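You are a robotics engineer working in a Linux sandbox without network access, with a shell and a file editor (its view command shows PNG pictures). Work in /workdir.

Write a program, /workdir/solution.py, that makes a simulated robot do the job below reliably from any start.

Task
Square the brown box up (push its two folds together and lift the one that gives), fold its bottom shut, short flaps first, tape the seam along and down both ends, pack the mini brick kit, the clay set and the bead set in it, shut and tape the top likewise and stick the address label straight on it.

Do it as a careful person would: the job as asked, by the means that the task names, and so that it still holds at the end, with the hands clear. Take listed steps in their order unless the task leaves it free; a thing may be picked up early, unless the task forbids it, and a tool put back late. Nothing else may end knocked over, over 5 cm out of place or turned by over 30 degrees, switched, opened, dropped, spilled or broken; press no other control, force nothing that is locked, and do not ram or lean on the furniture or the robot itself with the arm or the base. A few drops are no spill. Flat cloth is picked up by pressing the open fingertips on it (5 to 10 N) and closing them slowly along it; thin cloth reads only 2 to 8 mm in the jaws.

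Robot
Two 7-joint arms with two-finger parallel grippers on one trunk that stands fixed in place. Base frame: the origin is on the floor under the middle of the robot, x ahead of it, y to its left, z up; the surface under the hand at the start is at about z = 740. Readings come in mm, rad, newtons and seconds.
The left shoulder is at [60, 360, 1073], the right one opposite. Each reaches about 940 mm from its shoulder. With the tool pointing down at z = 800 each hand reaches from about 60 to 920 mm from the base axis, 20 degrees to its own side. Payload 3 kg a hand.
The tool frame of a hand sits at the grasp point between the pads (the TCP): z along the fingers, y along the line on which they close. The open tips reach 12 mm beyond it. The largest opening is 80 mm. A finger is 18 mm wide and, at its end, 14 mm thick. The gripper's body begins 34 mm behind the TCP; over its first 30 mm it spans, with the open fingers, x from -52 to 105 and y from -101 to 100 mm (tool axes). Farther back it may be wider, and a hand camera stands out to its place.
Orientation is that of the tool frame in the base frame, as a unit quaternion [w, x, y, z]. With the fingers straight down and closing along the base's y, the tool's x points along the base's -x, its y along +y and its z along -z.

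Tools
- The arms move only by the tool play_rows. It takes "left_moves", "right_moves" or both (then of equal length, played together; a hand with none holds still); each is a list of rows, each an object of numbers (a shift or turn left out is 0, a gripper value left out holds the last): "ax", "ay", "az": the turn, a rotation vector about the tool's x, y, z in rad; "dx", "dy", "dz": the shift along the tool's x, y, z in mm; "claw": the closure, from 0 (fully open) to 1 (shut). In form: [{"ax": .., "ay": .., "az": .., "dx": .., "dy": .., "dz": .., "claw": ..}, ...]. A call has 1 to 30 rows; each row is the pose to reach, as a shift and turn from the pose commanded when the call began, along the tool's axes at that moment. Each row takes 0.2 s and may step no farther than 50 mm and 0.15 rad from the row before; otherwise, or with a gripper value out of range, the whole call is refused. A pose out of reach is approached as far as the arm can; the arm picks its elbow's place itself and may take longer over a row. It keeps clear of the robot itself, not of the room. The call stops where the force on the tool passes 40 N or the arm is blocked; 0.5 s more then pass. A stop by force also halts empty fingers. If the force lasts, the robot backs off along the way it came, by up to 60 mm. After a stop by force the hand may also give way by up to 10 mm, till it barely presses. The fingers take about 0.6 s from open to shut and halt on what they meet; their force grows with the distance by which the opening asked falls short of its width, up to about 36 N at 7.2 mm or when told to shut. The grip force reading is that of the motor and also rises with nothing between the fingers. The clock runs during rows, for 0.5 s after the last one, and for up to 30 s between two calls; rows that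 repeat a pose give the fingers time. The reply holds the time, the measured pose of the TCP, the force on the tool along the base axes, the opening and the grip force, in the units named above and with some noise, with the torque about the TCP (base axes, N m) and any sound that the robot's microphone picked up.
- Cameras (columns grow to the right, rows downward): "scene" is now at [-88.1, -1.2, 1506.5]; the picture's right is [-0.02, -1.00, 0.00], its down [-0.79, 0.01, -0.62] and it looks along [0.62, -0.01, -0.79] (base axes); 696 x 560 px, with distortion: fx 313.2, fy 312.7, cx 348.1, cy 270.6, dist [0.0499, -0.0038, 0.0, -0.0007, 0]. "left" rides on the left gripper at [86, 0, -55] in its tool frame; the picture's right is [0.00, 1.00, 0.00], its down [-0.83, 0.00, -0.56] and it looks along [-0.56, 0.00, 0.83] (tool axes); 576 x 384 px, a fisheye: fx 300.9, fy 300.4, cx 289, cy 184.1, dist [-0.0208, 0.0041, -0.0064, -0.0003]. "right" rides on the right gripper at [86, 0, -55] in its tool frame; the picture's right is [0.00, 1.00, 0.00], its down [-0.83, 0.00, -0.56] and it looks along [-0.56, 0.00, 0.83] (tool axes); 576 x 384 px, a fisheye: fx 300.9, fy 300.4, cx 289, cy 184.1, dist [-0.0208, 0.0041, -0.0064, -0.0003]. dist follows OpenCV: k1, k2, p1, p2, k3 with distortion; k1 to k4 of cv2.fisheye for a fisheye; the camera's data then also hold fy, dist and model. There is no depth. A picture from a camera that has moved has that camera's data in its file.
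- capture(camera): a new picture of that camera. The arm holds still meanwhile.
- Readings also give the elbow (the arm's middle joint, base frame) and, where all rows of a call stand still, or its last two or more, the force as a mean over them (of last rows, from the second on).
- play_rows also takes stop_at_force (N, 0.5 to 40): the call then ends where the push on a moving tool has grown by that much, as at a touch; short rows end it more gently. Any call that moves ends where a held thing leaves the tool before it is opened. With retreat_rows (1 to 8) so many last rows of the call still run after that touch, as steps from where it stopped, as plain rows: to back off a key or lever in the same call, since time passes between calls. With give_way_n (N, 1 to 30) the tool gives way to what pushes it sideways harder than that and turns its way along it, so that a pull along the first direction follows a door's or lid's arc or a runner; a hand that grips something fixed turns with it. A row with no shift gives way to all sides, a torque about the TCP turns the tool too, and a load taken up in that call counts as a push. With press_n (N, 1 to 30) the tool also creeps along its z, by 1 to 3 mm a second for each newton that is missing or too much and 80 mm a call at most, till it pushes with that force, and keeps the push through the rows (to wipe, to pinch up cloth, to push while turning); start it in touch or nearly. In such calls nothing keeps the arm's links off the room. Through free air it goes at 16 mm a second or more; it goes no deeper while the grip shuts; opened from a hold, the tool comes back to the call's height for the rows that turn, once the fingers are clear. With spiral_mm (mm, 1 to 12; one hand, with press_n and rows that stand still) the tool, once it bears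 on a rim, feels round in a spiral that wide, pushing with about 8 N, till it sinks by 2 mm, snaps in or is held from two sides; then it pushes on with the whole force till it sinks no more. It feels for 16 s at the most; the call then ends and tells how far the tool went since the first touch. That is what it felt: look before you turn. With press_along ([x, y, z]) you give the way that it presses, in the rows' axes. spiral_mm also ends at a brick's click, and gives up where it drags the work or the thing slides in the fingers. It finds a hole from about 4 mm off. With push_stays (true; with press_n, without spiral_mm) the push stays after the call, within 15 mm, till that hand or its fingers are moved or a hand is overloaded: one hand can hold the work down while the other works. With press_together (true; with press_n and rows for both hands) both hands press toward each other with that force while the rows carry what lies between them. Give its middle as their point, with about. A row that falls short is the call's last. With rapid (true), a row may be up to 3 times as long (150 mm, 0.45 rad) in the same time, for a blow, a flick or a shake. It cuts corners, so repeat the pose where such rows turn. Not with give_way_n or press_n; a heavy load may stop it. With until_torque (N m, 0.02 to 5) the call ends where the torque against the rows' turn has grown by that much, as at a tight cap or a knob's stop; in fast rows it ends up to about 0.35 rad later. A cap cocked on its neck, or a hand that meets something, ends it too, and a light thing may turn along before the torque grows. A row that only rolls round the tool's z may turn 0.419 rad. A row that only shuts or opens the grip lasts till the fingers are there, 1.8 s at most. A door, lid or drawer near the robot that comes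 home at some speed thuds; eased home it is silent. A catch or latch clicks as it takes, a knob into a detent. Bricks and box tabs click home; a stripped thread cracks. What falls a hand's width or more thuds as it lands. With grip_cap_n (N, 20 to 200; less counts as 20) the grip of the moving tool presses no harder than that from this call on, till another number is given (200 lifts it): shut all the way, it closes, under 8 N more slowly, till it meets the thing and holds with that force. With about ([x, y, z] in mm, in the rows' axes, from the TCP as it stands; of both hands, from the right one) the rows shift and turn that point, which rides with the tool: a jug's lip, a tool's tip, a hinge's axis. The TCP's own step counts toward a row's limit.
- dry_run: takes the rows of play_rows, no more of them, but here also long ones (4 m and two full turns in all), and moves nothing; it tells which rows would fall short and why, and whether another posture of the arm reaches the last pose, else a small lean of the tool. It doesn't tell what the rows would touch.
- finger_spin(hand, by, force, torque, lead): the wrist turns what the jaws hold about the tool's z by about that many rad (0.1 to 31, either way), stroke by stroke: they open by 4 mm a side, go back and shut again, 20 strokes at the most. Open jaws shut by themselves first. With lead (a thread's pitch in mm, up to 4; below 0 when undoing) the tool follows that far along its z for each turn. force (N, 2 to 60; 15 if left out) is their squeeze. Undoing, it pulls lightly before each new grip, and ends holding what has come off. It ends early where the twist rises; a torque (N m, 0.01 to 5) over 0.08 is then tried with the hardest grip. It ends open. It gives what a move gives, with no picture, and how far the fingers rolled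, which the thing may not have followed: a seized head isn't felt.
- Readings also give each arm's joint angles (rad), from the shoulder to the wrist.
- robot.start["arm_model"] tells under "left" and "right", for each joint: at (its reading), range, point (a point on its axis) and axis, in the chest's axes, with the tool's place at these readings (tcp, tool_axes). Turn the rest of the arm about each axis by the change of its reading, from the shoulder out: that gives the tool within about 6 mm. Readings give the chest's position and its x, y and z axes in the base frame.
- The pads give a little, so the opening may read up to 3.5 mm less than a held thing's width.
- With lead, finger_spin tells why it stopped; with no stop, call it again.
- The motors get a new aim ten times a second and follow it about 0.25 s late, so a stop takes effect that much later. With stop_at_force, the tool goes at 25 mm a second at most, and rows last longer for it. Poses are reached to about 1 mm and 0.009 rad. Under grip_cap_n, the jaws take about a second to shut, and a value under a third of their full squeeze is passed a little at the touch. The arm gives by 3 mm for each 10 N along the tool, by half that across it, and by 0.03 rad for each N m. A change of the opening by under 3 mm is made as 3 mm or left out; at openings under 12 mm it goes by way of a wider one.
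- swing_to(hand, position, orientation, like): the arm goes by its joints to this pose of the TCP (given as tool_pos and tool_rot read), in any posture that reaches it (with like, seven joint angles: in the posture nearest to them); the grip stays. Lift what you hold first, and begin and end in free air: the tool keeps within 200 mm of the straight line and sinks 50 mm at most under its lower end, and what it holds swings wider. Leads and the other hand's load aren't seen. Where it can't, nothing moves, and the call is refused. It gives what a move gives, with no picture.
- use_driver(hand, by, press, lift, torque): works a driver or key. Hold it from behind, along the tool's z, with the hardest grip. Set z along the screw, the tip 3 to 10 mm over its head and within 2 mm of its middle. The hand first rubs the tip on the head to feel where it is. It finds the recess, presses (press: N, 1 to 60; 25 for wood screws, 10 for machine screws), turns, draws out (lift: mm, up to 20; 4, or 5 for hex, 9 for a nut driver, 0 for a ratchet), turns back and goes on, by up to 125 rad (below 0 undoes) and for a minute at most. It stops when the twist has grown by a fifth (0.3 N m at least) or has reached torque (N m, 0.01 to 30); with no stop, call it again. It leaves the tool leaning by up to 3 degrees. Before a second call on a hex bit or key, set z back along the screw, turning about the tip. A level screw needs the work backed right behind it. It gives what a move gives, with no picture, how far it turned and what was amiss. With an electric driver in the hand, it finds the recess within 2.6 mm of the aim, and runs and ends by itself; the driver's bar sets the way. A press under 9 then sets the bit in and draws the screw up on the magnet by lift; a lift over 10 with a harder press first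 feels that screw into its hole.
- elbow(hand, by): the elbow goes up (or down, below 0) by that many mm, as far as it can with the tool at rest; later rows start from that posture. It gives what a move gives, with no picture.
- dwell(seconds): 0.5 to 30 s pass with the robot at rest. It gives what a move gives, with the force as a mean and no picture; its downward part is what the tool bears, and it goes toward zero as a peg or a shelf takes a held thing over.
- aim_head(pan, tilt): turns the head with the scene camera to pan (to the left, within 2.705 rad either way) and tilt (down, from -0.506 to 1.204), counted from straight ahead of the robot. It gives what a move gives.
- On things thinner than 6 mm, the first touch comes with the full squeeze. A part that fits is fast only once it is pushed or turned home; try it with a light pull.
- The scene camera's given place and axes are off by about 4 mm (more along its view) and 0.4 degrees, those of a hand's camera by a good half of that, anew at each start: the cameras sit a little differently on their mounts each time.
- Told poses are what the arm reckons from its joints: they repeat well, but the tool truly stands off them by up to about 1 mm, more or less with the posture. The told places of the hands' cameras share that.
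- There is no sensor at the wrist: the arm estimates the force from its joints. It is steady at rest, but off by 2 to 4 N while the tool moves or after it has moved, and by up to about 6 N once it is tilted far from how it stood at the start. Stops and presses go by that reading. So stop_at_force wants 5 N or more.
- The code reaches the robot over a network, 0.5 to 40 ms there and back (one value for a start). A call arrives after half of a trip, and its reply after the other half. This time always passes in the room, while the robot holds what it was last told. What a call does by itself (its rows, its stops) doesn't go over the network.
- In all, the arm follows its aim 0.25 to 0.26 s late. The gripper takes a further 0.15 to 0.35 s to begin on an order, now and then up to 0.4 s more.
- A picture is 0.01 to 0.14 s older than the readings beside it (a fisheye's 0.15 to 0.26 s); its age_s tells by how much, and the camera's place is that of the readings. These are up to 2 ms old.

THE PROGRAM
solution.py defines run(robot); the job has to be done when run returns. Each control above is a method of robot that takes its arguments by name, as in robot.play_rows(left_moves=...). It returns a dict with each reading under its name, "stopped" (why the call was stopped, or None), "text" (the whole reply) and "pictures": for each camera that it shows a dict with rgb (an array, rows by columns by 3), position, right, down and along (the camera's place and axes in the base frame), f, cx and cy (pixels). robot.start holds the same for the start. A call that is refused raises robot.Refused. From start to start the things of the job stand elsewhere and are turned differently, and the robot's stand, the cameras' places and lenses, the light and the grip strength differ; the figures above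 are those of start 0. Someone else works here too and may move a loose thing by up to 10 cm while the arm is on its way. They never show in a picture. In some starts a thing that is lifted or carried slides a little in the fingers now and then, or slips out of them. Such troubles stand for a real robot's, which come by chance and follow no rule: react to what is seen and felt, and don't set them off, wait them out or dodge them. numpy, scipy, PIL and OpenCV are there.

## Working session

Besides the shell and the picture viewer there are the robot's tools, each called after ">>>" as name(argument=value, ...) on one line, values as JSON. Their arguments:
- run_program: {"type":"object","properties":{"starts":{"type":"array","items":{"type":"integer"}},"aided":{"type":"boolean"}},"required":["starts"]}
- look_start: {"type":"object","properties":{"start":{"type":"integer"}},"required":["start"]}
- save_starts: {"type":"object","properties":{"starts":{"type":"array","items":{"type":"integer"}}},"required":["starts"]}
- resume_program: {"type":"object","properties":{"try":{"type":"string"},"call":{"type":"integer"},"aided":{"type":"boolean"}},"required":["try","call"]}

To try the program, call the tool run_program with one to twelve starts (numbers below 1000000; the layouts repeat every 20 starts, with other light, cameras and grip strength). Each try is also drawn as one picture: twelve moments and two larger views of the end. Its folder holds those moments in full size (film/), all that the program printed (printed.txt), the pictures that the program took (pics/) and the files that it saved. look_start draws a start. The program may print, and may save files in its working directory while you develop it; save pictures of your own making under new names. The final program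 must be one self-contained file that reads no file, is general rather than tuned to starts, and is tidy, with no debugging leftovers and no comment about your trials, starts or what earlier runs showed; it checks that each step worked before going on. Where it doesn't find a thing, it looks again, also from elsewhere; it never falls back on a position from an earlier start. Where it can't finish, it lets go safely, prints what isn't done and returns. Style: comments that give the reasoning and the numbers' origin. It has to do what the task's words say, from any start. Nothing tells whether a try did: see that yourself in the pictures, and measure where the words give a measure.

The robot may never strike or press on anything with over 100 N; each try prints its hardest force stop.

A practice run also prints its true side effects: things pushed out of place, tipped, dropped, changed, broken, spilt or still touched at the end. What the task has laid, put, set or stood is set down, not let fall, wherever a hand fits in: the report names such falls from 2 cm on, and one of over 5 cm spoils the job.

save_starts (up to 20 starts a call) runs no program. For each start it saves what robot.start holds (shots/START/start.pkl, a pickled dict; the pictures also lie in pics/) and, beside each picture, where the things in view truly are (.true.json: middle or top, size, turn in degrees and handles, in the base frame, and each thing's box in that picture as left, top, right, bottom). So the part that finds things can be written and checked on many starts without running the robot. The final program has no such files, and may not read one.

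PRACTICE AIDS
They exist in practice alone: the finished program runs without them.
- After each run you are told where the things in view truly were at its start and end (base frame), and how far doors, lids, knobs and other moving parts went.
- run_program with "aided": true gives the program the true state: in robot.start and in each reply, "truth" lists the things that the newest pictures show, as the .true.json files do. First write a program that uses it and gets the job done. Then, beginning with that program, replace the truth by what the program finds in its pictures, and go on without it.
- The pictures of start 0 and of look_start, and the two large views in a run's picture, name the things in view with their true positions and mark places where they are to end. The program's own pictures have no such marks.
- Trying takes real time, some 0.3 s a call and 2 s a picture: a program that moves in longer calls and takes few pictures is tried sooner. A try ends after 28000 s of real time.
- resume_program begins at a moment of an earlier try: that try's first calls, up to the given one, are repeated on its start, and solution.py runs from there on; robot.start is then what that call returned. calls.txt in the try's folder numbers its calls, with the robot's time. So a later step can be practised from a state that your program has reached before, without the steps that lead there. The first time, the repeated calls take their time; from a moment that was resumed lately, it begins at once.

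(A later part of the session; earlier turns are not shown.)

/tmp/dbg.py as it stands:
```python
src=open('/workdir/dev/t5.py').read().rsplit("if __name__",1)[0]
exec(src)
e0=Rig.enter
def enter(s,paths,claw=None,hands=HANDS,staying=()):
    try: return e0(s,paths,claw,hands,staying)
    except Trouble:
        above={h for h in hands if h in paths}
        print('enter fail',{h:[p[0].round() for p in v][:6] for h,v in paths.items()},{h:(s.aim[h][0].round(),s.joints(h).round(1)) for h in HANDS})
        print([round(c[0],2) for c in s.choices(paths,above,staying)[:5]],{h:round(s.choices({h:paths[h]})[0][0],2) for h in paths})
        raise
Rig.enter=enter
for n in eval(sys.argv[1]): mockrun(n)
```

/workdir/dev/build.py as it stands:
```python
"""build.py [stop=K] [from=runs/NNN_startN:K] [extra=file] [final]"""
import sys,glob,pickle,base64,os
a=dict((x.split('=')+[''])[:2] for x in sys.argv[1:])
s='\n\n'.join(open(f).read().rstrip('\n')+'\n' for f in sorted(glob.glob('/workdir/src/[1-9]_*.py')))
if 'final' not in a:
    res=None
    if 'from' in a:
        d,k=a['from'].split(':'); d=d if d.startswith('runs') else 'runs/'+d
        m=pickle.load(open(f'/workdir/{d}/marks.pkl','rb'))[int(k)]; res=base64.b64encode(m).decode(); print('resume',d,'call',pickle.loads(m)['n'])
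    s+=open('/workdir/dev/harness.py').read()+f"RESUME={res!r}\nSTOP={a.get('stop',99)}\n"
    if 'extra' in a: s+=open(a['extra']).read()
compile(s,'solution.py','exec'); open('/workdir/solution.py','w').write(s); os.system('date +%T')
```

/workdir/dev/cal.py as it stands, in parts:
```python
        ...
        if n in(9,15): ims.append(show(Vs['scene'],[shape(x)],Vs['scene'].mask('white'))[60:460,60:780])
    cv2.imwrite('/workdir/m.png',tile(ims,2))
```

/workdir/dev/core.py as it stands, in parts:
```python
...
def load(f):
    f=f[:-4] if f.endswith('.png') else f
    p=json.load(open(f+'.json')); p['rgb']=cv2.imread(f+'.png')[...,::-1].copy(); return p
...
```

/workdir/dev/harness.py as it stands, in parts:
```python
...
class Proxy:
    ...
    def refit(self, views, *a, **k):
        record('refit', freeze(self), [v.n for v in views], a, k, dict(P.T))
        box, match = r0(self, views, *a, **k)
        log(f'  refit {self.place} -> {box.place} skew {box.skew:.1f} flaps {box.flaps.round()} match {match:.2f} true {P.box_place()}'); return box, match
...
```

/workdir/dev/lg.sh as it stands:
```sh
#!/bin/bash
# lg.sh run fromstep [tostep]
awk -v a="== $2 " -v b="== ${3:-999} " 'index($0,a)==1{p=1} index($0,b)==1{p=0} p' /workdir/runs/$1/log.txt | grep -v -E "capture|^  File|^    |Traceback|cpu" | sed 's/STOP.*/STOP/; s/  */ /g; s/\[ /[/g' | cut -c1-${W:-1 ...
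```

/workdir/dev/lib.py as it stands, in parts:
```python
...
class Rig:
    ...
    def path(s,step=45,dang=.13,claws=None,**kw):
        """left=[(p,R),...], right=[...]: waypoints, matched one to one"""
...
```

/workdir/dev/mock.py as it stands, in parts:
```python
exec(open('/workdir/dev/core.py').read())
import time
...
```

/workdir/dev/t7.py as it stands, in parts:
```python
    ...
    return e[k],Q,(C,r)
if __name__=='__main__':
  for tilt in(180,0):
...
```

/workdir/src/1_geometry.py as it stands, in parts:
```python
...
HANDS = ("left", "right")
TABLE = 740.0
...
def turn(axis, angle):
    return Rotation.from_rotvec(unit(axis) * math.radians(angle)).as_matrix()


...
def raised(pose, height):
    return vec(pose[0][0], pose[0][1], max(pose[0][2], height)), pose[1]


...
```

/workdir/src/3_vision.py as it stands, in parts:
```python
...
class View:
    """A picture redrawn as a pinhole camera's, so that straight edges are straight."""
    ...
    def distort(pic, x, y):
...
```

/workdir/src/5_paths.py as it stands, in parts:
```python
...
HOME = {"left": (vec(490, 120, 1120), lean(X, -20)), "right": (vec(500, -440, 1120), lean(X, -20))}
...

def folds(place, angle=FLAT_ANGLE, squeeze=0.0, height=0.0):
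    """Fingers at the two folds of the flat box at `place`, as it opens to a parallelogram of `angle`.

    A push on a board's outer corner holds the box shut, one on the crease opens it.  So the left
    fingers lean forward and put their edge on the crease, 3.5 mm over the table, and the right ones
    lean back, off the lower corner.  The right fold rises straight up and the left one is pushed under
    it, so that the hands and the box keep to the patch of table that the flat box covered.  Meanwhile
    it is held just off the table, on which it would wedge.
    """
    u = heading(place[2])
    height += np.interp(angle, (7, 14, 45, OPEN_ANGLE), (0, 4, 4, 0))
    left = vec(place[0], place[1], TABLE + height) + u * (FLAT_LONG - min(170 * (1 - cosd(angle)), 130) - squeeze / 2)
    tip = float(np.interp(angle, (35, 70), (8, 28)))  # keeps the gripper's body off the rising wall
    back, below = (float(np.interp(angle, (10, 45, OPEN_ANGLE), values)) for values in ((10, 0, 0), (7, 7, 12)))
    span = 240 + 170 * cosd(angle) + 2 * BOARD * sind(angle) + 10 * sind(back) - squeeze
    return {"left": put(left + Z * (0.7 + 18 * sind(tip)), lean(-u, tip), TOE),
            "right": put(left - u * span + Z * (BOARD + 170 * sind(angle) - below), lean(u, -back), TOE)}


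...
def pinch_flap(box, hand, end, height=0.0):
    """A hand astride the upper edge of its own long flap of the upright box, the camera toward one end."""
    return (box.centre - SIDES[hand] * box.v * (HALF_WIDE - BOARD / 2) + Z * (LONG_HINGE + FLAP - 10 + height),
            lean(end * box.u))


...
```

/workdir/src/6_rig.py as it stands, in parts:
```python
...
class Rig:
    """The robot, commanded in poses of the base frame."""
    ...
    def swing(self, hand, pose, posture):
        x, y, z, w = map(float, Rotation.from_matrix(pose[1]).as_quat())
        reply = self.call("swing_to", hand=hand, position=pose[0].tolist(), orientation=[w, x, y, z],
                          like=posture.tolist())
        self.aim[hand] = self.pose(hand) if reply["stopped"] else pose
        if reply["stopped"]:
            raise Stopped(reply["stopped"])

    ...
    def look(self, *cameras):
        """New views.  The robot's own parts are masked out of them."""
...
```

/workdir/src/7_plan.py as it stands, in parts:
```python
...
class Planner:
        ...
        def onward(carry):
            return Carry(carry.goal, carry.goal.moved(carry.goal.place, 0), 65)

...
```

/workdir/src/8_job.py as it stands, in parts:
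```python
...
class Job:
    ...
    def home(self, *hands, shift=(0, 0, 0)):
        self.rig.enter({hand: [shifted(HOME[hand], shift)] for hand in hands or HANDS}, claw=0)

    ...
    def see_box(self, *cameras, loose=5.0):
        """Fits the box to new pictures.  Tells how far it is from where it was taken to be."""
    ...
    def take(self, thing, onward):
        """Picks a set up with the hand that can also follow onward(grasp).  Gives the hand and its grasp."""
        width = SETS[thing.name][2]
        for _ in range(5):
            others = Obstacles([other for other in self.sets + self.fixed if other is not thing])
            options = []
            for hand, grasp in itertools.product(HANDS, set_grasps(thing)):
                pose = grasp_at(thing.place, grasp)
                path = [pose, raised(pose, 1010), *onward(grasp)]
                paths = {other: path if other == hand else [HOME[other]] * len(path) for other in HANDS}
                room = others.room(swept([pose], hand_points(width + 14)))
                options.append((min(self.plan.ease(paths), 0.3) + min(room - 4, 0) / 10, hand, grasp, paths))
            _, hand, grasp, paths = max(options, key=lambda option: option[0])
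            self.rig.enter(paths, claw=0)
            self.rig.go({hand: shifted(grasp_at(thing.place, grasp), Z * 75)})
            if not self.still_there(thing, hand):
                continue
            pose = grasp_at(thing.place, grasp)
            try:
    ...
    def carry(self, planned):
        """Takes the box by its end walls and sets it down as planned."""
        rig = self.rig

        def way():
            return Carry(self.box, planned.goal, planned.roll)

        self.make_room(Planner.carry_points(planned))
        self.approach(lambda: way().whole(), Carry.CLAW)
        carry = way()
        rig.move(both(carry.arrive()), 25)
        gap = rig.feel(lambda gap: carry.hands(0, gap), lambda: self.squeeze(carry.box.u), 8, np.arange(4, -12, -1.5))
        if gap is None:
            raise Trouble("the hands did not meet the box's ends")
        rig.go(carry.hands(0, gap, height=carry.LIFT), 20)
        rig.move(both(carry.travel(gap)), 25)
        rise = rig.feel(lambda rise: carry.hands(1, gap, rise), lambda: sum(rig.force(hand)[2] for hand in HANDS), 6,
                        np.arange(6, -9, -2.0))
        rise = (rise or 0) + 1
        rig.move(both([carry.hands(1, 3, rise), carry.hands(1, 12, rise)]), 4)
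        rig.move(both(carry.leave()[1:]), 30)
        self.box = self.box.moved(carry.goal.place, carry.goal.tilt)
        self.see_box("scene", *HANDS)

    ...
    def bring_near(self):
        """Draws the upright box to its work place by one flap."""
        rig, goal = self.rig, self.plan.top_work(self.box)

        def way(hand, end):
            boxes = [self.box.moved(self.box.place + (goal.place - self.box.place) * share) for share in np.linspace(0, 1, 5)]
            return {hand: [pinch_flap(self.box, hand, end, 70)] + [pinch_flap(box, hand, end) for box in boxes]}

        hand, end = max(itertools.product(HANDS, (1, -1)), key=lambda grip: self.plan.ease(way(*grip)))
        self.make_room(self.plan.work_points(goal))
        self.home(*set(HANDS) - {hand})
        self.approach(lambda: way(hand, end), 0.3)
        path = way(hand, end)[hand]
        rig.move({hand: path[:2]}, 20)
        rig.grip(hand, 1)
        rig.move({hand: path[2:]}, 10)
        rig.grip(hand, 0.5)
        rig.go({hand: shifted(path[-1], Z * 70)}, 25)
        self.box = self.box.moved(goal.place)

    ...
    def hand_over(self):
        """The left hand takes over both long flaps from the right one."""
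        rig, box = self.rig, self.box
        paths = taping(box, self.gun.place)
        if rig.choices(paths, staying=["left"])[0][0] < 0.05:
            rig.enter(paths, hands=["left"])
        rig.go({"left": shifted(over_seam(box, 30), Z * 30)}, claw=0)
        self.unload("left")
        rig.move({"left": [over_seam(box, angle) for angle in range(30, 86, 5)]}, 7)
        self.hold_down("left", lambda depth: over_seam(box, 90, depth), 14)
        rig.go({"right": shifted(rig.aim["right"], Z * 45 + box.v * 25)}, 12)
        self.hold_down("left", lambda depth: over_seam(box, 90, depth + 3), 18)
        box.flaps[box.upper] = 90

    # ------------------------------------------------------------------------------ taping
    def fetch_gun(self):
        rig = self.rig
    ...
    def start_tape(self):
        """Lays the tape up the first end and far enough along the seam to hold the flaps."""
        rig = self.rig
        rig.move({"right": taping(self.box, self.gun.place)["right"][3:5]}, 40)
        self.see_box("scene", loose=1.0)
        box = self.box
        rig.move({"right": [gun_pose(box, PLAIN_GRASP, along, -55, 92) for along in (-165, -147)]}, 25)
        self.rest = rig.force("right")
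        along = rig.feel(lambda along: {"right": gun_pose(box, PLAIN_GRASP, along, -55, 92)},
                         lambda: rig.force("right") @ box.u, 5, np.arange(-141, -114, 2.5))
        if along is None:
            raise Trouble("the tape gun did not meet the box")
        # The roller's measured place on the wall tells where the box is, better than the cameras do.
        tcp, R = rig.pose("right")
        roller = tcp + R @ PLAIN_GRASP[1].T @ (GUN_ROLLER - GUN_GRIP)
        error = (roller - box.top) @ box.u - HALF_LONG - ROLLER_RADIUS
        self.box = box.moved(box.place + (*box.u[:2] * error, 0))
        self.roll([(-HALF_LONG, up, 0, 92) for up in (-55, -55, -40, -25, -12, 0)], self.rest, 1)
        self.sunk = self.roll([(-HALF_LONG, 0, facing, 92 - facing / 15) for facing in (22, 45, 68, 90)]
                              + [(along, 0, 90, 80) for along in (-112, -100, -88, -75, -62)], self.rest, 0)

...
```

```bash
cd /workdir; python - <<'E'
p='src/5_paths.py'; s=open(p).read()
s=s.replace('''def folds(place,''','''def alone(hand, path):
    """Paths for one hand at work and the other out of its way."""
    return {other: path if other == hand else [HOME[other]] * len(path) for other in HANDS}


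def folds(place,''',1)
open(p,'w').write(s)
p='src/8_job.py'; s=open(p).read()
s=s.replace('''                path = [pose, raised(pose, 1010), *onward(grasp)]
                paths = {other: path if other == hand else [HOME[other]] * len(path) for other in HANDS}
''','''                path = [pose, raised(pose, 1010), *onward(grasp)]
                paths = alone(hand, path + [raised(path[-1], Rig.TRAVEL)])
''')
s=s.replace('''            return {hand: [pinch_flap(self.box, hand, end, 70)] + [pinch_flap(box, hand, end) for box in boxes]}
''','''            return alone(hand, [pinch_flap(self.box, hand, end, 70)] + [pinch_flap(box, hand, end) for box in boxes])
''')
s=s.replace('''        self.home(*set(HANDS) - {hand})
''','')
open(p,'w').write(s)
E
cd dev; V=1 OMP_NUM_THREADS=1 python /tmp/dbg.py "[7]" | cut -c1-400; cd ..; python dev/build.py from=025_start7:6 stop=14
```

```text
 7 [ 430 -190   68] [ 480 -200   90] [ 430 -190   68] brL clL beR | sim 508s swings 17 cpu 19
21:11:29
resume runs/025_start7 call 79
```

>>> resume_program(try="runs/025_start7", call=79, aided=true)

```text
start 7: the program ran to its end; ended at 175 s after 49 calls; force stops 0; side effects: order box back bottom is still touched; order box front bottom is still touched; order gun is still touched; picture: runs/026_start7/film.png
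truly, at the start (base frame, mm): brown box middle [470.0, -155.0, 742.0], turned -90.0 degrees; mini brick kit middle [314.0, 197.0, 760.0], turned 87.0 degrees; brown box inside top [425.0, -155.0, 828.0], turned -90.0 degrees; clay set middle [426.0, 196.0, 760.0], turned -67.0 degrees; bead set middle [692.0, -53.0, 757.0], turned 8.0 degrees; address label middle [570.0, 120.0, 815.0], turned -90.0 degrees; label feeder middle [596.0, 120.0, 777.0], turned -90.0 degrees; brown box back top flap middle [564.0, -325.0, 752.0], turned to 0.0 degrees (shut 90.0, open 0.0); brown box front top flap middle [564.0, -155.0, 742.0], turned to 0.0 degrees (shut 90.0, open 0.0); brown box left top flap middle [560.0, -120.0, 749.0], turned to 0.0 degrees (shut 90.0, open 0.0); brown box back wall middle [470.0, -325.0, 752.0], turned to 178.0 degrees (shut 90.0, open 0.0); brown box left wall middle [470.0, -120.0, 749.0], turned to 2.0 degrees (shut 90.0, open 0.0); brown box back bottom flap middle [376.0, -325.0, 752.0], turned to 0.0 degrees (shut 90.0, open 0.0); brown box front bottom flap middle [376.0, -155.0, 742.0], turned to 0.0 degrees (shut 90.0, open 0.0); brown box left bottom flap middle [380.0, -120.0, 749.0], turned to 0.0 degrees (shut 90.0, open 0.0); box leaflet middle [869.0, -260.0, 873.0], turned -90.0 degrees
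truly, at the end (base frame, mm): brown box middle [352.0, -159.0, 876.0], turned -112.0 degrees; mini brick kit middle [314.0, 197.0, 760.0], turned 87.0 degrees; clay set middle [426.0, 196.0, 760.0], turned -67.0 degrees; bead set middle [692.0, -53.0, 757.0], turned 8.0 degrees; address label middle [570.0, 120.0, 815.0], turned -90.0 degrees; brown box right bottom flap middle [404.0, -265.0, 921.0], turned to 93.5 degrees (shut 90.0, open 0.0); brown box front bottom flap middle [392.0, -175.0, 927.0], turned to 90.5 degrees (shut 90.0, open 0.0); red tape gun middle [516.0, 26.0, 1180.0], turned 175.0 degrees; brown box back bottom flap middle [473.0, -208.0, 927.0], turned to 90.5 degrees (shut 90.0, open 0.0); brown box right wall middle [388.0, -305.0, 876.0], turned to 89.7 degrees (shut 90.0, open 0.0); brown box left bottom flap middle [462.0, -119.0, 921.0], turned to 93.5 degrees (shut 90.0, open 0.0); brown box right top flap middle [388.0, -305.0, 786.0], turned to -0.0 degrees (shut 90.0, open 0.0); brown box left wall middle [478.0, -79.0, 876.0], turned to 89.7 degrees (shut 90.0, open 0.0); brown box front top flap middle [352.0, -159.0, 783.0], turned to -1.0 degrees (shut 90.0, open 0.0); brown box left top flap middle [478.0, -79.0, 787.0], turned to -0.0 degrees (shut 90.0, open 0.0); label feeder middle [596.0, 120.0, 777.0], turned -90.0 degrees
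truly, parts that move: brown box back top flap turns from 90 (shut) to 0 (open) degrees: 0 at the start, 0 to 2.3 on the way, 2.2 at the end; brown box front top flap turns from 90 (shut) to 0 (open) degrees: 0 at the start, -1 to 0.6 on the way, -1 at the end; brown box left top flap turns from 90 (shut) to 0 (open) degrees: 0 at the start, 0 to 0 on the way, -0 at the end; brown box back wall turns from 90 (shut) to 0 (open) degrees: 178 at the start, 46 to 178 on the way, 90.3 at the end; brown box left wall turns from 90 (shut) to 0 (open) degrees: 2 at the start, 2 to 134 on the way, 89.7 at the end; brown box back bottom flap turns from 90 (shut) to 0 (open) degrees: 0 at the start, 0 to 90.6 on the way, 90.5 at the end; brown box front bottom flap turns from 90 (shut) to 0 (open) degrees: 0 at the start, 0 to 90.6 on the way, 90.5 at the end; brown box left bottom flap turns from 90 (shut) to 0 (open) degrees: 0 at the start, 0 to 164.6 on the way, 93.5 at the end
FAILED at 9 tape the bottom's first end: Trouble('the box does not stand as it should')
```

```bash
cd /workdir; W=200 dev/lg.sh 026_start7 6; ls runs/026_start7/pics
```

```text
== 6 fold the bottom's long flaps (call 79, 104s)
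 #80 106s enter L[482 -59 1130] F[0 -1 -1] w80 R[375 -321 1130] F[0 -1 -1] w80 box[348 -157 876] y-112 w89 b94,94,0,0 t-0,-0,1,0 
 REFUSED swing_to it found no way there; nothing moved
 REFUSED swing_to it found no way there; nothing moved
 REFUSED swing_to it found no way there; nothing moved
 #81 111s swing swing_to L[470 230 1131] F[0 -2 3] w80 ql[0.3 -0.4 0. 2.3 0. 1.2 0.3] 
 #82 113s swing swing_to R[471 -430 1130] F[-2 0 1] w80 qr[-0.2 -0.4 -0. 2.4 -0. 1.2 -0.2] 
 #83 116s enter L[275 -182 1131] F[0 2 1] w24 
 #84 120s swing swing_to R[544 -291 1130] F[-1 -1 0] w80 qr[-0.1 0. 0.2 1.8 0.2 1.7 -2.7] 
 #85 122s enter L[275 -182 1130] F[-2 0 1] w24 R[544 -291 1130] F[-1 -1 0] w24 
 #86 123s approach L[275 -182 1049] F[0 -1 2] w24 R[544 -291 1049] F[-1 -2 -1] w24 
 refit [428.5 -189.9 68. ] -> [429.6 -192.8 68.3] skew 2.9 flaps [95. 95. 2. 1. -1. -0. -1. 3.] match 0.69 true [428.5 -189.5 876. -112. 90. ]
 #90 125s fold_bottom_long_flaps L[310 -199 992] F[-2 1 1] w24 R[512 -280 991] F[0 -1 0] w24 
 #91 128s fold_bottom_long_flaps L[363 -220 950] F[3 -2 13] w24 R[463 -260 943] F[-4 -2 13] w24 box[350 -158 876] y-112 w89 b94,94,90,79 t-0,-0,1,1 
 #92 129s hold_down L[363 -220 950] F[4 -3 12] w24 R[463 -260 943] F[-6 -3 24] w24 box[350 -158 876] y-112 w89 b94,94,90,79 t-0,-0,1,0 
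 #93 133s fold_bottom_long_flaps L[276 -186 1050] F[-1 0 0] w24 R[465 -260 943] F[-2 -3 23] w24 box[352 -159 876] y-112 w89 b94,94,90,40 t-0,-0,2,-1 
== 7 hold the bottom shut (call 93, 133s)
 #94 135s hand_over L[366 -228 1046] F[0 1 0] w80 R[465 -260 943] F[-1 -2 24] w24 
 #95 141s hand_over L[409 -241 953] F[0 1 7] w80 R[465 -260 943] F[-1 -3 23] w24 box[352 -159 876] y-112 w89 b94,94,90,83 t-0,-0,2,-1 
 #96 141s hold_down L[410 -241 948] F[1 1 5] w80 R[465 -260 943] F[-1 -3 23] w24 box[352 -159 876] y-112 w89 b94,94,90,86 t-0,-0,2,-1 
 #97 142s hold_down L[410 -241 948] F[2 1 6] w80 R[465 -260 943] F[-1 -3 23] w24 
 #98 143s hold_down L[410 -241 946] F[2 0 6] w80 R[465 -260 943] F[-1 -3 23] w24 box[352 -159 876] y-112 w89 b94,94,90,88 t-0,-0,2,-1 
 #99 143s hold_down L[410 -241 945] F[1 0 5] w80 R[465 -260 943] F[-1 -3 23] w24 box[352 -159 876] y-112 w89 b94,94,90,89 t-0,-0,2,-1 
 #100 144s hold_down L[410 -241 944] F[1 0 5] w80 R[465 -260 943] F[-1 -3 23] w24 
 #101 145s hold_down L[410 -241 943] F[1 0 7] w80 R[465 -260 943] F[-1 -3 23] w24 box[352 -159 876] y-112 w89 b94,94,90,90 t-0,-0,2,-1 
 #102 146s hold_down L[410 -241 943] F[1 0 8] w80 R[465 -260 943] F[-1 -3 23] w24 
 #103 146s hold_down L[410 -241 943] F[2 1 10] w80 R[465 -260 943] F[-1 -3 23] w24 
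 #104 147s hold_down L[410 -241 943] F[2 1 12] w80 R[465 -260 943] F[-1 -3 23] w24 
 #105 148s hold_down L[410 -241 943] F[2 1 14] w80 R[465 -260 943] F[-1 -3 23] w24 
 #106 148s hold_down L[410 -241 943] F[2 2 18] w80 R[465 -260 943] F[0 -3 22] w24 box[352 -159 876] y-112 w89 b94,94,91,91 t-0,-0,2,-1 
 #107 150s hand_over L[410 -241 943] F[2 2 18] w80 R[486 -268 980] F[-1 -1 -2] w24 
 #108 151s hold_down L[410 -241 946] F[0 0 6] w80 box[352 -159 876] y-112 w89 b94,94,88,88 t-0,-0,2,-1 
 #109 151s hold_down L[410 -241 946] F[0 0 8] w80 
 #110 152s hold_down L[410 -241 944] F[0 0 8] w80 box[352 -159 876] y-112 w89 b94,94,90,89 t-0,-0,2,-1 
 #111 153s hold_down L[410 -241 943] F[0 0 9] w80 box[352 -159 876] y-112 w89 b94,94,90,90 t-0,-0,2,-1 
 #112 153s hold_down L[410 -241 943] F[0 1 11] w80 
 #113 154s hold_down L[410 -241 943] F[0 1 13] w80 
 #114 155s hold_down L[410 -241 943] F[0 2 15] w80 
 #115 156s hold_down L[410 -241 943] F[0 2 17] w80 
 #116 156s hold_down L[410 -241 943] F[0 2 19] w80 
== 8 pick up the tape gun (call 116, 156s)
 #117 158s enter L[410 -241 943] F[1 2 18] w80 R[487 -269 1129] F[-1 1 -1] w24 
 #118 163s enter L[410 -241 943] F[0 3 20] w80 R[436 -619 1129] F[0 -1 0] w64 
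 #119 164s fetch_gun L[410 -241 943] F[2 4 20] w80 R[437 -618 879] F[0 -1 1] w64 
 find tape gun: [478.1 -594. 9.9] (0.0s) err [-0.9 2. -0.1]
 #121 166s fetch_gun L[410 -241 943] F[2 3 18] w80 R[437 -619 810] F[1 -2 -2] w64 
 #122 167s fetch_gun L[410 -241 943] F[0 3 18] w80 R[437 -619 769] F[0 -1 1] w64 
 #123 169s grip L[410 -241 943] F[1 3 18] w80 R[437 -618 769] F[1 -1 2] w22 
== 9 tape the bottom's first end (call 123, 169s)
 #124 175s start_tape L[410 -241 943] F[0 1 18] w80 R[511 10 1225] F[0 -3 -8] w22 
 refit [429.6 -192.8 68.3] -> [434.7 -193.4 68.2] skew 3.1 flaps [90. 90. 90. 90. -1. -0. -1. 3.] match 0.00 true [432.5 -191.5 876. -112. 90. ]
 refit [379.6 -192.8 68.3] -> [434.9 -193.4 68.2] skew 3.1 flaps [90. 90. 90. 90. -1. -0. -1. 3.] match 0.00 true [432.5 -191.5 876. -112. 90. ]
 refit [429.6 -242.8 68.3] -> [435.3 -194.1 68.1] skew 3.2 flaps [90. 90. 90. 90. -1. -0. -1. 3.] match 0.00 true [432.5 -191.5 876. -112. 90. ]
 refit [429.6 -142.8 68.3] -> [435.8 -192.1 68.5] skew 2.6 flaps [90. 90. 90. 90. -1. -0. -1. 3.] match 0.00 true [432.5 -191.5 876. -112. 90. ]
 refit [479.6 -192.8 68.3] -> [436.1 -193. 68.5] skew 2.8 flaps [90. 90. 90. 90. -1. -0. -1. 3.] match 0.00 true [432.5 -191.5 876. -112. 90. ]
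 refit [379.6 -242.8 68.3] -> [434.4 -194.5 68. ] skew 3.3 flaps [90. 90. 90. 90. -1. -0. -1. 3.] match 0.00 true [432.5 -191.5 876. -112. 90. ]
 refit [379.6 -142.8 68.3] -> [435.2 -192.3 68.4] skew 2.7 flaps [90. 90. 90. 90. -1. -0. -1. 3.] match 0.00 true [432.5 -191.5 876. -112. 90. ]
 refit [479.6 -242.8 68.3] -> [435.9 -193.9 68.3] skew 3.1 flaps [90. 90. 90. 90. -1. -0. -1. 3.] match 0.00 true [432.5 -191.5 876. -112. 90. ]
 refit [479.6 -142.8 68.3] -> [436.4 -191.9 68.7] skew 2.5 flaps [90. 90. 90. 90. -1. -0. -1. 3.] match 0.00 true [432.5 -191.5 876. -112. 90. ]
 refit [329.6 -192.8 68.3] -> [434.1 -193.8 68.1] skew 3.2 flaps [90. 90. 90. 90. -1. -0. -1. 3.] match 0.00 true [432.5 -191.5 876. -112. 90. ]
 refit [429.6 -292.8 68.3] -> [401.7 -282.6 69.9] skew 2.9 flaps [90. 90. 90. 90. -1. -0. -1. 3.] match 0.00 true [432.5 -191.5 876. -112. 90. ]
 refit [429.6 -92.8 68.3] -> [468. -107.9 68.5] skew 2.9 flaps [90. 90. 90. 90. -1. -0. -1. 3.] match 0.00 true [432.5 -191.5 876. -112. 90. ]
 refit [529.6 -192.8 68.3] -> [506.2 -226.8 76.9] skew 2.6 flaps [90. 90. 90. 90. -1. -0. -1. 3.] match 0.00 true [432.5 -191.5 876. -112. 90. ]
 refit [329.6 -242.8 68.3] -> [410.2 -250.3 67.4] skew 3.1 flaps [90. 90. 90. 90. -1. -0. -1. 3.] match 0.00 true [432.5 -191.5 876. -112. 90. ]
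 refit [329.6 -142.8 68.3] -> [434.4 -192.8 68.1] skew 2.9 flaps [90. 90. 90. 90. -1. -0. -1. 3.] match 0.00 true [432.5 -191.5 876. -112. 90. ]
 refit [379.6 -292.8 68.3] -> [393.7 -298.2 69. ] skew 2.9 flaps [90. 90. 90. 90. -1. -0. -1. 3.] match 0.00 true [432.5 -191.5 876. -112. 90. ]
 refit [379.6 -92.8 68.3] -> [349.5 -133.2 51.2] skew 3.2 flaps [90. 90. 90. 90. -1. -0. -1. 3.] match 0.00 true [432.5 -191.5 876. -112. 90. ]
 refit [479.6 -292.8 68.3] -> [435.7 -194.8 68. ] skew 3.4 flaps [90. 90. 90. 90. -1. -0. -1. 3.] match 0.00 true [432.5 -191.5 876. -112. 90. ]
 refit [479.6 -92.8 68.3] -> [477. -91.7 66.7] skew 2.9 flaps [90. 90. 90. 90. -1. -0. -1. 3.] match 0.00 true [432.5 -191.5 876. -112. 90. ]
 refit [529.6 -242.8 68.3] -> [524.9 -247. 70.3] skew 2.8 flaps [90. 90. 90. 90. -1. -0. -1. 3.] match 0.00 true [432.5 -191.5 876. -112. 90. ]
 refit [529.6 -142.8 68.3] -> [470.1 -115.3 65.3] skew 2.9 flaps [90. 90. 90. 90. -1. -0. -1. 3.] match 0.00 true [432.5 -191.5 876. -112. 90. ]
 refit [329.6 -292.8 68.3] -> [378.6 -315.7 64.1] skew 2.9 flaps [90. 90. 90. 90. -1. -0. -1. 3.] match 0.00 true [432.5 -191.5 876. -112. 90. ]
 refit [329.6 -92.8 68.3] -> [309.5 -125.4 61.2] skew 3.0 flaps [90. 90. 90. 90. -1. -0. -1. 3.] match 0.00 true [432.5 -191.5 876. -112. 90. ]
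 refit [529.6 -292.8 68.3] -> [542.5 -272.3 61.3] skew 3.0 flaps [90. 90. 90. 90. -1. -0. -1. 3.] match 0.00 true [432.5 -191.5 876. -112. 90. ]
 refit [529.6 -92.8 68.3] -> [496.3 -73.5 59.9] skew 2.9 flaps [90. 90. 90. 90. -1. -0. -1. 3.] match 0.00 true [432.5 -191.5 876. -112. 90. ]
<run_path>.Trouble: the box does not stand as it should

== end (call 125, 175s)
110_scene.json
110_scene.png
111_left.json
111_left.png
112_right.json
112_right.png
147_right.json
147_right.png
154_scene.json
154_scene.png
```

View /workdir/runs/026_start7/film.png

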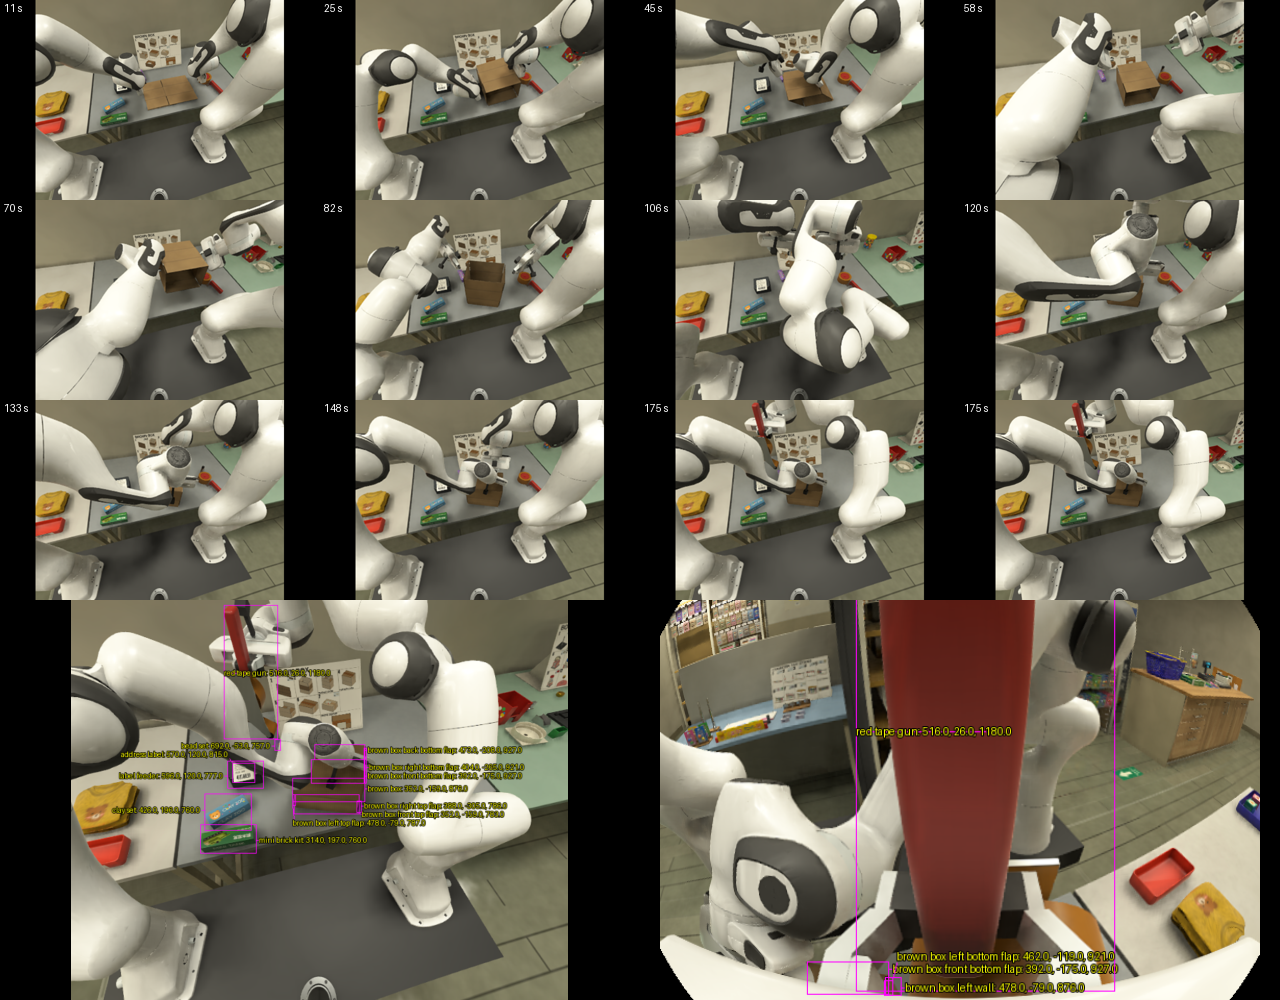

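```bash
cd /workdir; python - <<'E'
p='src/8_job.py'; s=open(p).read()
s=s.replace('''        self.see_box("scene", loose=1.0)
        box = self.box
''','''        box = self.box
''')
s=s.replace('''        box.flaps[box.upper] = 90
''','''        box.flaps[box.upper] = 90
        # The box may have crept a few mm.  Now that it is held, whatever shows of it only refines its place.
        self.box = box.refit(rig.look("scene", *HANDS), spread=4.0, loose=1.0)[0]
''')
open(p,'w').write(s)
E
python dev/build.py from=026_start7:9 stop=14
```

```text
21:17:55
resume runs/026_start7 call 123
```

>>> resume_program(try="runs/026_start7", call=123, aided=true)

```text
start 7: the program ran to its end; ended at 230 s after 61 calls; force stops 1, the hardest at 46 N; side effects: order box front bottom is still touched; order gun is still touched; picture: runs/027_start7/film.png
truly, at the start (base frame, mm): brown box middle [470.0, -155.0, 742.0], turned -90.0 degrees; mini brick kit middle [314.0, 197.0, 760.0], turned 87.0 degrees; brown box inside top [425.0, -155.0, 828.0], turned -90.0 degrees; clay set middle [426.0, 196.0, 760.0], turned -67.0 degrees; bead set middle [692.0, -53.0, 757.0], turned 8.0 degrees; address label middle [570.0, 120.0, 815.0], turned -90.0 degrees; label feeder middle [596.0, 120.0, 777.0], turned -90.0 degrees; brown box back top flap middle [564.0, -325.0, 752.0], turned to 0.0 degrees (shut 90.0, open 0.0); brown box front top flap middle [564.0, -155.0, 742.0], turned to 0.0 degrees (shut 90.0, open 0.0); brown box left top flap middle [560.0, -120.0, 749.0], turned to 0.0 degrees (shut 90.0, open 0.0); brown box back wall middle [470.0, -325.0, 752.0], turned to 178.0 degrees (shut 90.0, open 0.0); brown box left wall middle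 [470.0, -120.0, 749.0], turned to 2.0 degrees (shut 90.0, open 0.0); brown box back bottom flap middle [376.0, -325.0, 752.0], turned to 0.0 degrees (shut 90.0, open 0.0); brown box front bottom flap middle [376.0, -155.0, 742.0], turned to 0.0 degrees (shut 90.0, open 0.0); brown box left bottom flap middle [380.0, -120.0, 749.0], turned to 0.0 degrees (shut 90.0, open 0.0); box leaflet middle [869.0, -260.0, 873.0], turned -90.0 degrees
truly, at the end (base frame, mm): brown box middle [359.0, -130.0, 876.0], turned -107.0 degrees; mini brick kit middle [314.0, 197.0, 760.0], turned 87.0 degrees; brown box inside top [442.0, -155.0, 921.0], turned -107.0 degrees; clay set middle [426.0, 196.0, 760.0], turned -67.0 degrees; bead set middle [692.0, -53.0, 757.0], turned 8.0 degrees; address label middle [570.0, 120.0, 815.0], turned -90.0 degrees; brown box front bottom flap middle [400.0, -142.0, 927.0], turned to 90.7 degrees (shut 90.0, open 0.0); red tape gun middle [358.0, -377.0, 1023.0], turned 67.0 degrees; brown box right bottom flap middle [419.0, -231.0, 918.0], turned to 96.6 degrees (shut 90.0, open 0.0); brown box back bottom flap middle [484.0, -168.0, 927.0], turned to 90.5 degrees (shut 90.0, open 0.0); brown box left bottom flap middle [465.0, -80.0, 918.0], turned to 97.3 degrees (shut 90.0, open 0.0); brown box right wall middle [407.0, -272.0, 876.0], turned to 89.7 degrees (shut 90.0, open 0.0); brown box back wall middle [525.0, -181.0, 876.0], turned to 90.3 degrees (shut 90.0, open 0.0); brown box front top flap middle [359.0, -130.0, 783.0], turned to 0.4 degrees (shut 90.0, open 0.0); brown box left wall middle [477.0, -39.0, 876.0], turned to 89.7 degrees (shut 90.0, open 0.0); brown box right top flap middle [407.0, -272.0, 787.0], turned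 to -0.0 degrees (shut 90.0, open 0.0)
truly, parts that move: brown box back top flap turns from 90 (shut) to 0 (open) degrees: 0 at the start, 0 to 2.4 on the way, 2.3 at the end; brown box front top flap turns from 90 (shut) to 0 (open) degrees: 0 at the start, -1.1 to 0.8 on the way, 0.4 at the end; brown box left top flap turns from 90 (shut) to 0 (open) degrees: 0 at the start, 0 to 0 on the way, -0 at the end; brown box back wall turns from 90 (shut) to 0 (open) degrees: 178 at the start, 90.2 to 178 on the way, 90.3 at the end; brown box left wall turns from 90 (shut) to 0 (open) degrees: 2 at the start, 2 to 89.8 on the way, 89.7 at the end; brown box back bottom flap turns from 90 (shut) to 0 (open) degrees: 0 at the start, 0 to 90.7 on the way, 90.5 at the end; brown box front bottom flap turns from 90 (shut) to 0 (open) degrees: 0 at the start, 0 to 90.7 on the way, 90.7 at the end; brown box left bottom flap turns from 90 (shut) to 0 (open) degrees: 0 at the start, 0 to 97.3 on the way, 97.3 at the end
FAILED at 12 cut the tape: Stopped('stopped in row 2 (right hand): the force on the tool passed its limit at 46 N (the readings are from after the stop); the commanded pose is now the measured one')
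```

```bash
cd /workdir; W=200 dev/lg.sh 027_start7 9 | sed 's/ t-0.*//; s/w80//; s/w22//'; ls runs/027_start7/film
```

```text
== 9 tape the bottom's first end (call 123, 167s)
 #124 173s start_tape L[409 -241 943] F[2 1 17]  R[510 10 1225] F[-1 -3 -6]  box[352 -159 876] y-112 w90 b94,94,90,90
 #125 175s start_tape L[409 -241 943] F[2 0 17]  R[499 -19 1059] F[0 0 -7]  
 #126 176s feel L[409 -241 943] F[2 1 17]  R[497 -25 1058] F[-1 -1 -8]  
 #127 176s feel L[409 -241 943] F[2 1 17]  R[496 -27 1059] F[-1 -1 -7]  
 #128 177s feel L[409 -241 943] F[2 1 18]  R[495 -29 1059] F[0 0 -7]  
 #129 178s feel L[409 -241 943] F[1 0 18]  R[494 -31 1059] F[1 1 -6]  
 #130 179s feel L[409 -241 943] F[1 1 17]  R[494 -33 1059] F[2 4 -7]  
 #131 179s feel L[409 -241 943] F[2 1 17]  R[493 -35 1059] F[0 5 -7]  
 #132 180s feel L[409 -241 943] F[2 0 17]  R[492 -37 1059] F[3 4 -8]  
 #133 181s roll L[409 -241 943] F[1 0 17]  R[491 -39 1061] F[2 6 -8]  
 #134 181s roll L[409 -241 943] F[2 0 17]  R[491 -40 1061] F[2 7 -7]  
 #135 182s roll L[409 -241 943] F[2 0 17]  R[490 -41 1075] F[2 4 -9]  | heard: rip 
 #136 183s roll L[409 -241 943] F[2 0 17]  R[490 -42 1091] F[1 5 -8]  
 #137 184s roll L[409 -241 943] F[1 0 18]  R[489 -43 1104] F[1 4 -8] w23 | heard: rip 
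 #138 185s roll L[409 -241 943] F[2 0 17]  R[488 -44 1116] F[3 7 -7] w23 
 #139 186s roll L[409 -241 943] F[1 0 17]  R[489 -44 1120] F[0 0 -7]  
 #140 186s roll L[409 -241 943] F[1 1 18]  R[487 -50 1123] F[1 1 -4]  
 #141 187s roll L[409 -241 943] F[2 0 16]  R[484 -54 1124] F[1 2 -2]  | heard: rip 
 #142 188s roll L[409 -241 943] F[1 1 18]  R[483 -59 1124] F[0 1 -2]  
 #143 189s roll L[409 -241 943] F[1 1 17]  R[471 -87 1126] F[2 6 -2] w23 
 #144 190s roll L[409 -241 943] F[1 0 17]  R[467 -98 1125] F[1 6 0] w24 gap37(8, 16) 
 #145 191s roll L[409 -241 943] F[1 1 17]  R[462 -110 1124] F[3 6 -1] w25 gap37(8, 16) 
 #146 192s roll L[409 -241 943] F[1 0 17]  R[457 -122 1125] F[2 6 1] w26 gap35(8, 16) box[351 -159 876] y-112 w90 b94,94,90,90
 #147 193s roll L[409 -241 943] F[1 1 16]  R[452 -135 1127] F[1 1 8] w26 gap34(8, 16) box[351 -159 876] y-112 w90 b96,96,91,91
== 10 make way for the tape gun (call 147, 193s)
 #148 196s make_way L[377 -162 953] F[1 1 2]  R[452 -135 1127] F[-1 0 10] w26 box[352 -159 876] y-112 w90 b96,97,91,91
 #149 196s hold_down L[377 -162 948] F[-1 1 1]  R[452 -135 1127] F[-1 0 10] w26 
 #150 197s hold_down L[377 -162 947] F[1 0 1]  R[452 -135 1127] F[-1 0 9] w26 
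 #151 198s hold_down L[377 -162 946] F[1 0 0]  R[452 -135 1127] F[-1 1 9] w26 
 #152 198s hold_down L[377 -162 945] F[1 0 0]  R[452 -135 1127] F[-1 0 9] w26 
 #153 199s hold_down L[377 -162 944] F[0 -1 0]  R[452 -135 1127] F[0 0 9] w26 
 #154 200s hold_down L[377 -162 943] F[0 -1 2]  R[452 -135 1127] F[-1 0 9] w26 
 #155 201s hold_down L[377 -162 943] F[-1 0 6]  R[452 -135 1127] F[0 0 9] w26 
 #156 201s hold_down L[377 -162 943] F[0 0 8]  R[452 -135 1127] F[0 0 9] w26 
 #157 202s hold_down L[377 -162 943] F[0 0 12]  R[452 -135 1127] F[0 0 9] w26 
 #158 203s hold_down L[377 -162 943] F[0 1 14]  R[452 -135 1127] F[0 0 9] w26 
 #159 203s hold_down L[377 -162 943] F[0 1 16]  R[452 -135 1127] F[-1 1 9] w26 box[352 -159 876] y-112 w90 b97,97,91,91
== 11 tape the bottom's seam (call 159, 203s)
 #160 205s roll L[377 -162 943] F[0 2 17]  R[442 -162 1125] F[-1 0 2] w26 | heard: rip 
 #161 206s roll L[377 -162 943] F[0 2 16]  R[431 -189 1124] F[0 0 1] w25 | heard: rip 
 #162 207s roll L[377 -162 943] F[0 1 17]  R[420 -216 1122] F[-2 1 1] w24 | heard: rip 
 #163 209s roll L[377 -162 943] F[-1 2 17]  R[410 -242 1119] F[0 1 0] w24 | heard: rip 
 #164 210s roll L[377 -162 943] F[-1 2 18]  R[400 -268 1116] F[0 0 2] w24 | heard: rip 
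 #165 211s roll L[377 -162 943] F[0 1 17]  R[389 -295 1112] F[0 0 0] w23 | heard: rip 
 #166 213s roll L[377 -163 943] F[0 1 17]  R[379 -321 1107] F[0 -1 0] w23 | heard: rip 
 #167 214s roll L[377 -162 943] F[0 0 17]  R[368 -346 1101] F[0 0 -2] w23 | heard: rip box[352 -159 876] y-112 w90 b97,96,91,91
 #168 215s roll L[377 -163 943] F[-1 2 17]  R[359 -371 1094] F[1 0 -1] w23 
 #169 217s roll L[377 -163 943] F[0 1 17]  R[349 -396 1087] F[-1 -1 0] w23 | heard: rip 
 #170 218s roll L[377 -163 943] F[0 0 16]  R[339 -420 1079] F[-1 1 -1] w23 | heard: rip 
 #171 219s roll L[377 -163 943] F[0 1 17]  R[336 -428 1080] F[1 -1 -7]  
 #172 219s roll L[377 -163 943] F[-1 2 18]  R[334 -434 1074] F[-2 -2 -4]  
 #173 220s roll L[377 -163 943] F[-1 2 18]  R[332 -438 1068] F[-1 -4 0]  
 #174 221s roll L[377 -163 943] F[-1 2 18]  R[330 -443 1062] F[-2 -6 3]  
 #175 222s roll L[378 -161 943] F[1 6 18]  R[327 -450 1048] F[-7 -18 16]  box[353 -158 876] y-111 w90 b97,96,91,91
 #176 223s roll L[379 -161 943] F[1 7 17]  R[327 -452 1035] F[-7 -22 16] w24 box[354 -154 876] y-111 w90 b97,96,91,91
 #177 224s roll L[379 -161 943] F[1 8 18]  R[326 -455 1020] F[-6 -20 13] w26 box[355 -151 876] y-110 w90 b97,96,91,91
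 #178 224s roll L[378 -161 943] F[0 8 19]  R[326 -456 1008] F[-8 -19 13] w27 box[356 -148 876] y-110 w90 b97,96,91,91
 #179 225s roll L[378 -162 943] F[0 7 18]  R[324 -457 997] F[-6 -17 9] w29 box[356 -147 876] y-109 w90 b97,96,91,91
== 12 cut the tape (call 179, 225s)
 #180 226s roll L[379 -161 943] F[3 9 19]  R[328 -448 1010] F[-6 -22 10] w29 box[357 -144 876] y-109 w90 b97,96,91,91
 #181 227s roll L[378 -161 943] F[3 9 19]  R[333 -440 1022] F[-8 -24 14] w30 box[357 -141 876] y-108 w90 b97,96,91,91
 #182 228s roll L[379 -161 943] F[4 10 18]  R[336 -428 1032] F[-7 -23 18] w30 box[358 -137 876] y-108 w90 b97,96,90,91
 #183 229s roll L[378 -161 943] F[3 8 18]  R[341 -417 1043] F[-7 -26 26] w31 box[359 -134 876] y-107 w90 b97,96,90,91
 #184 230s roll R[343 -415 1044] F[-1 0 -7]  gap132(20, 6) ql[0.5 0.3 0.6 2.2 -1.6 0.6 2. ] qr[-0.8 0.3 0.5 2.1 0.1 2.3 -0.5] STOP
<run_path>.Stopped: stopped in row 2 (right hand): the force on the tool passed its limit at 46 N (the readings are from after the stop); the commanded pose is now the measured one

== end (call 184, 230s)
00_102s.png
01_110s.png
02_127s.png
03_138s.png
04_146s.png
05_154s.png
06_173s.png
07_182s.png
08_193s.png
09_203s.png
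10_227s.png
11_230s.png
```

View /workdir/runs/027_start7/film.png

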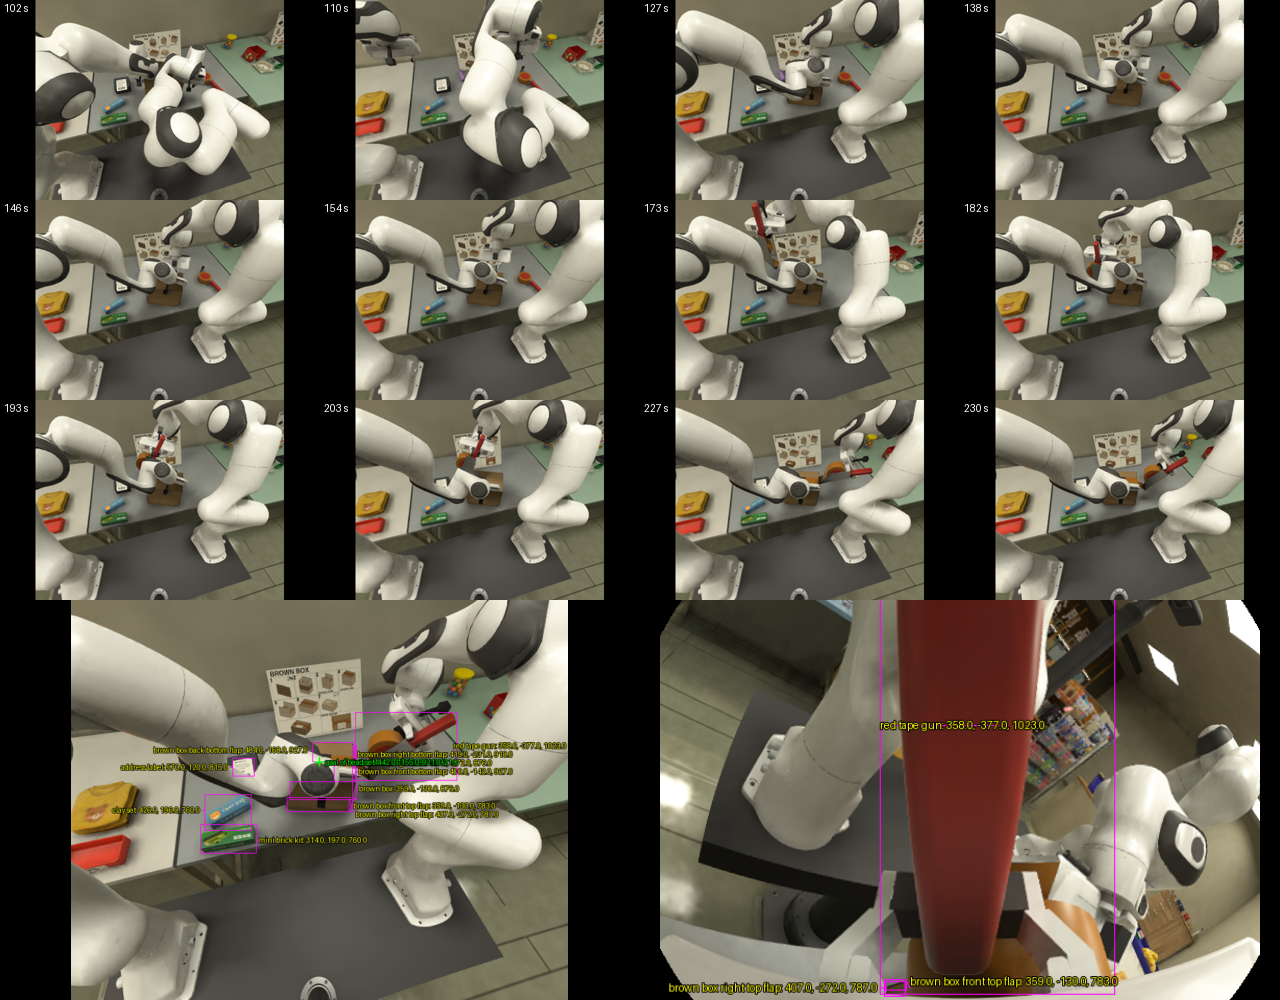

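```bash
cd /workdir; cat > dev/ortho.py <<'E'
exec(open('/workdir/dev/core.py').read())
def ortho(f,place,z,xs,ys,s=4):
    p=load(f); eye=np.array(p['position']); A=np.array([p['right'],p['down'],p['along']])
    x,y=np.meshgrid(np.arange(xs[0],xs[1],1/s),np.arange(ys[1],ys[0],-1/s)); P=np.dstack([x,y,np.full_like(x,z)])@turn(Z,place[2]).T+(place[0],place[1],TABLE)
    d=(P-eye)@A.T; c,r=View.distort(p,d[...,0]/d[...,2],d[...,1]/d[...,2]); im=cv2.remap(p['rgb'][...,::-1].copy(),c,r,cv2.INTER_CUBIC)
    for gx in range(int(xs[0]//20*20),int(xs[1]),20):
        cv2.putText(im,str(gx),(int((gx-xs[0])*s),12),0,.4,(0,255,255))
        for gy in range(int(ys[0]//20*20),int(ys[1]),20): cv2.circle(im,(int((gx-xs[0])*s),int((ys[1]-gy)*s)),1,(0,255,255),-1)
    for gy in range(int(ys[0]//20*20),int(ys[1]),20): cv2.putText(im,str(gy),(0,int((ys[1]-gy)*s)),0,.4,(0,255,255))
    return im
if __name__=='__main__':
    cv2.imwrite('/workdir/m.png',ortho('/workdir/runs/026_start7/pics/147_right',(479,-596,10),50,(-60,200),(-110,80)))
E
python dev/ortho.py; grep -n -i -E "pitch|cut|snap" dev/e9.py dev/e10.py dev/e11.py | cut -c1-220 | head -30
```

```text
(no output)
```

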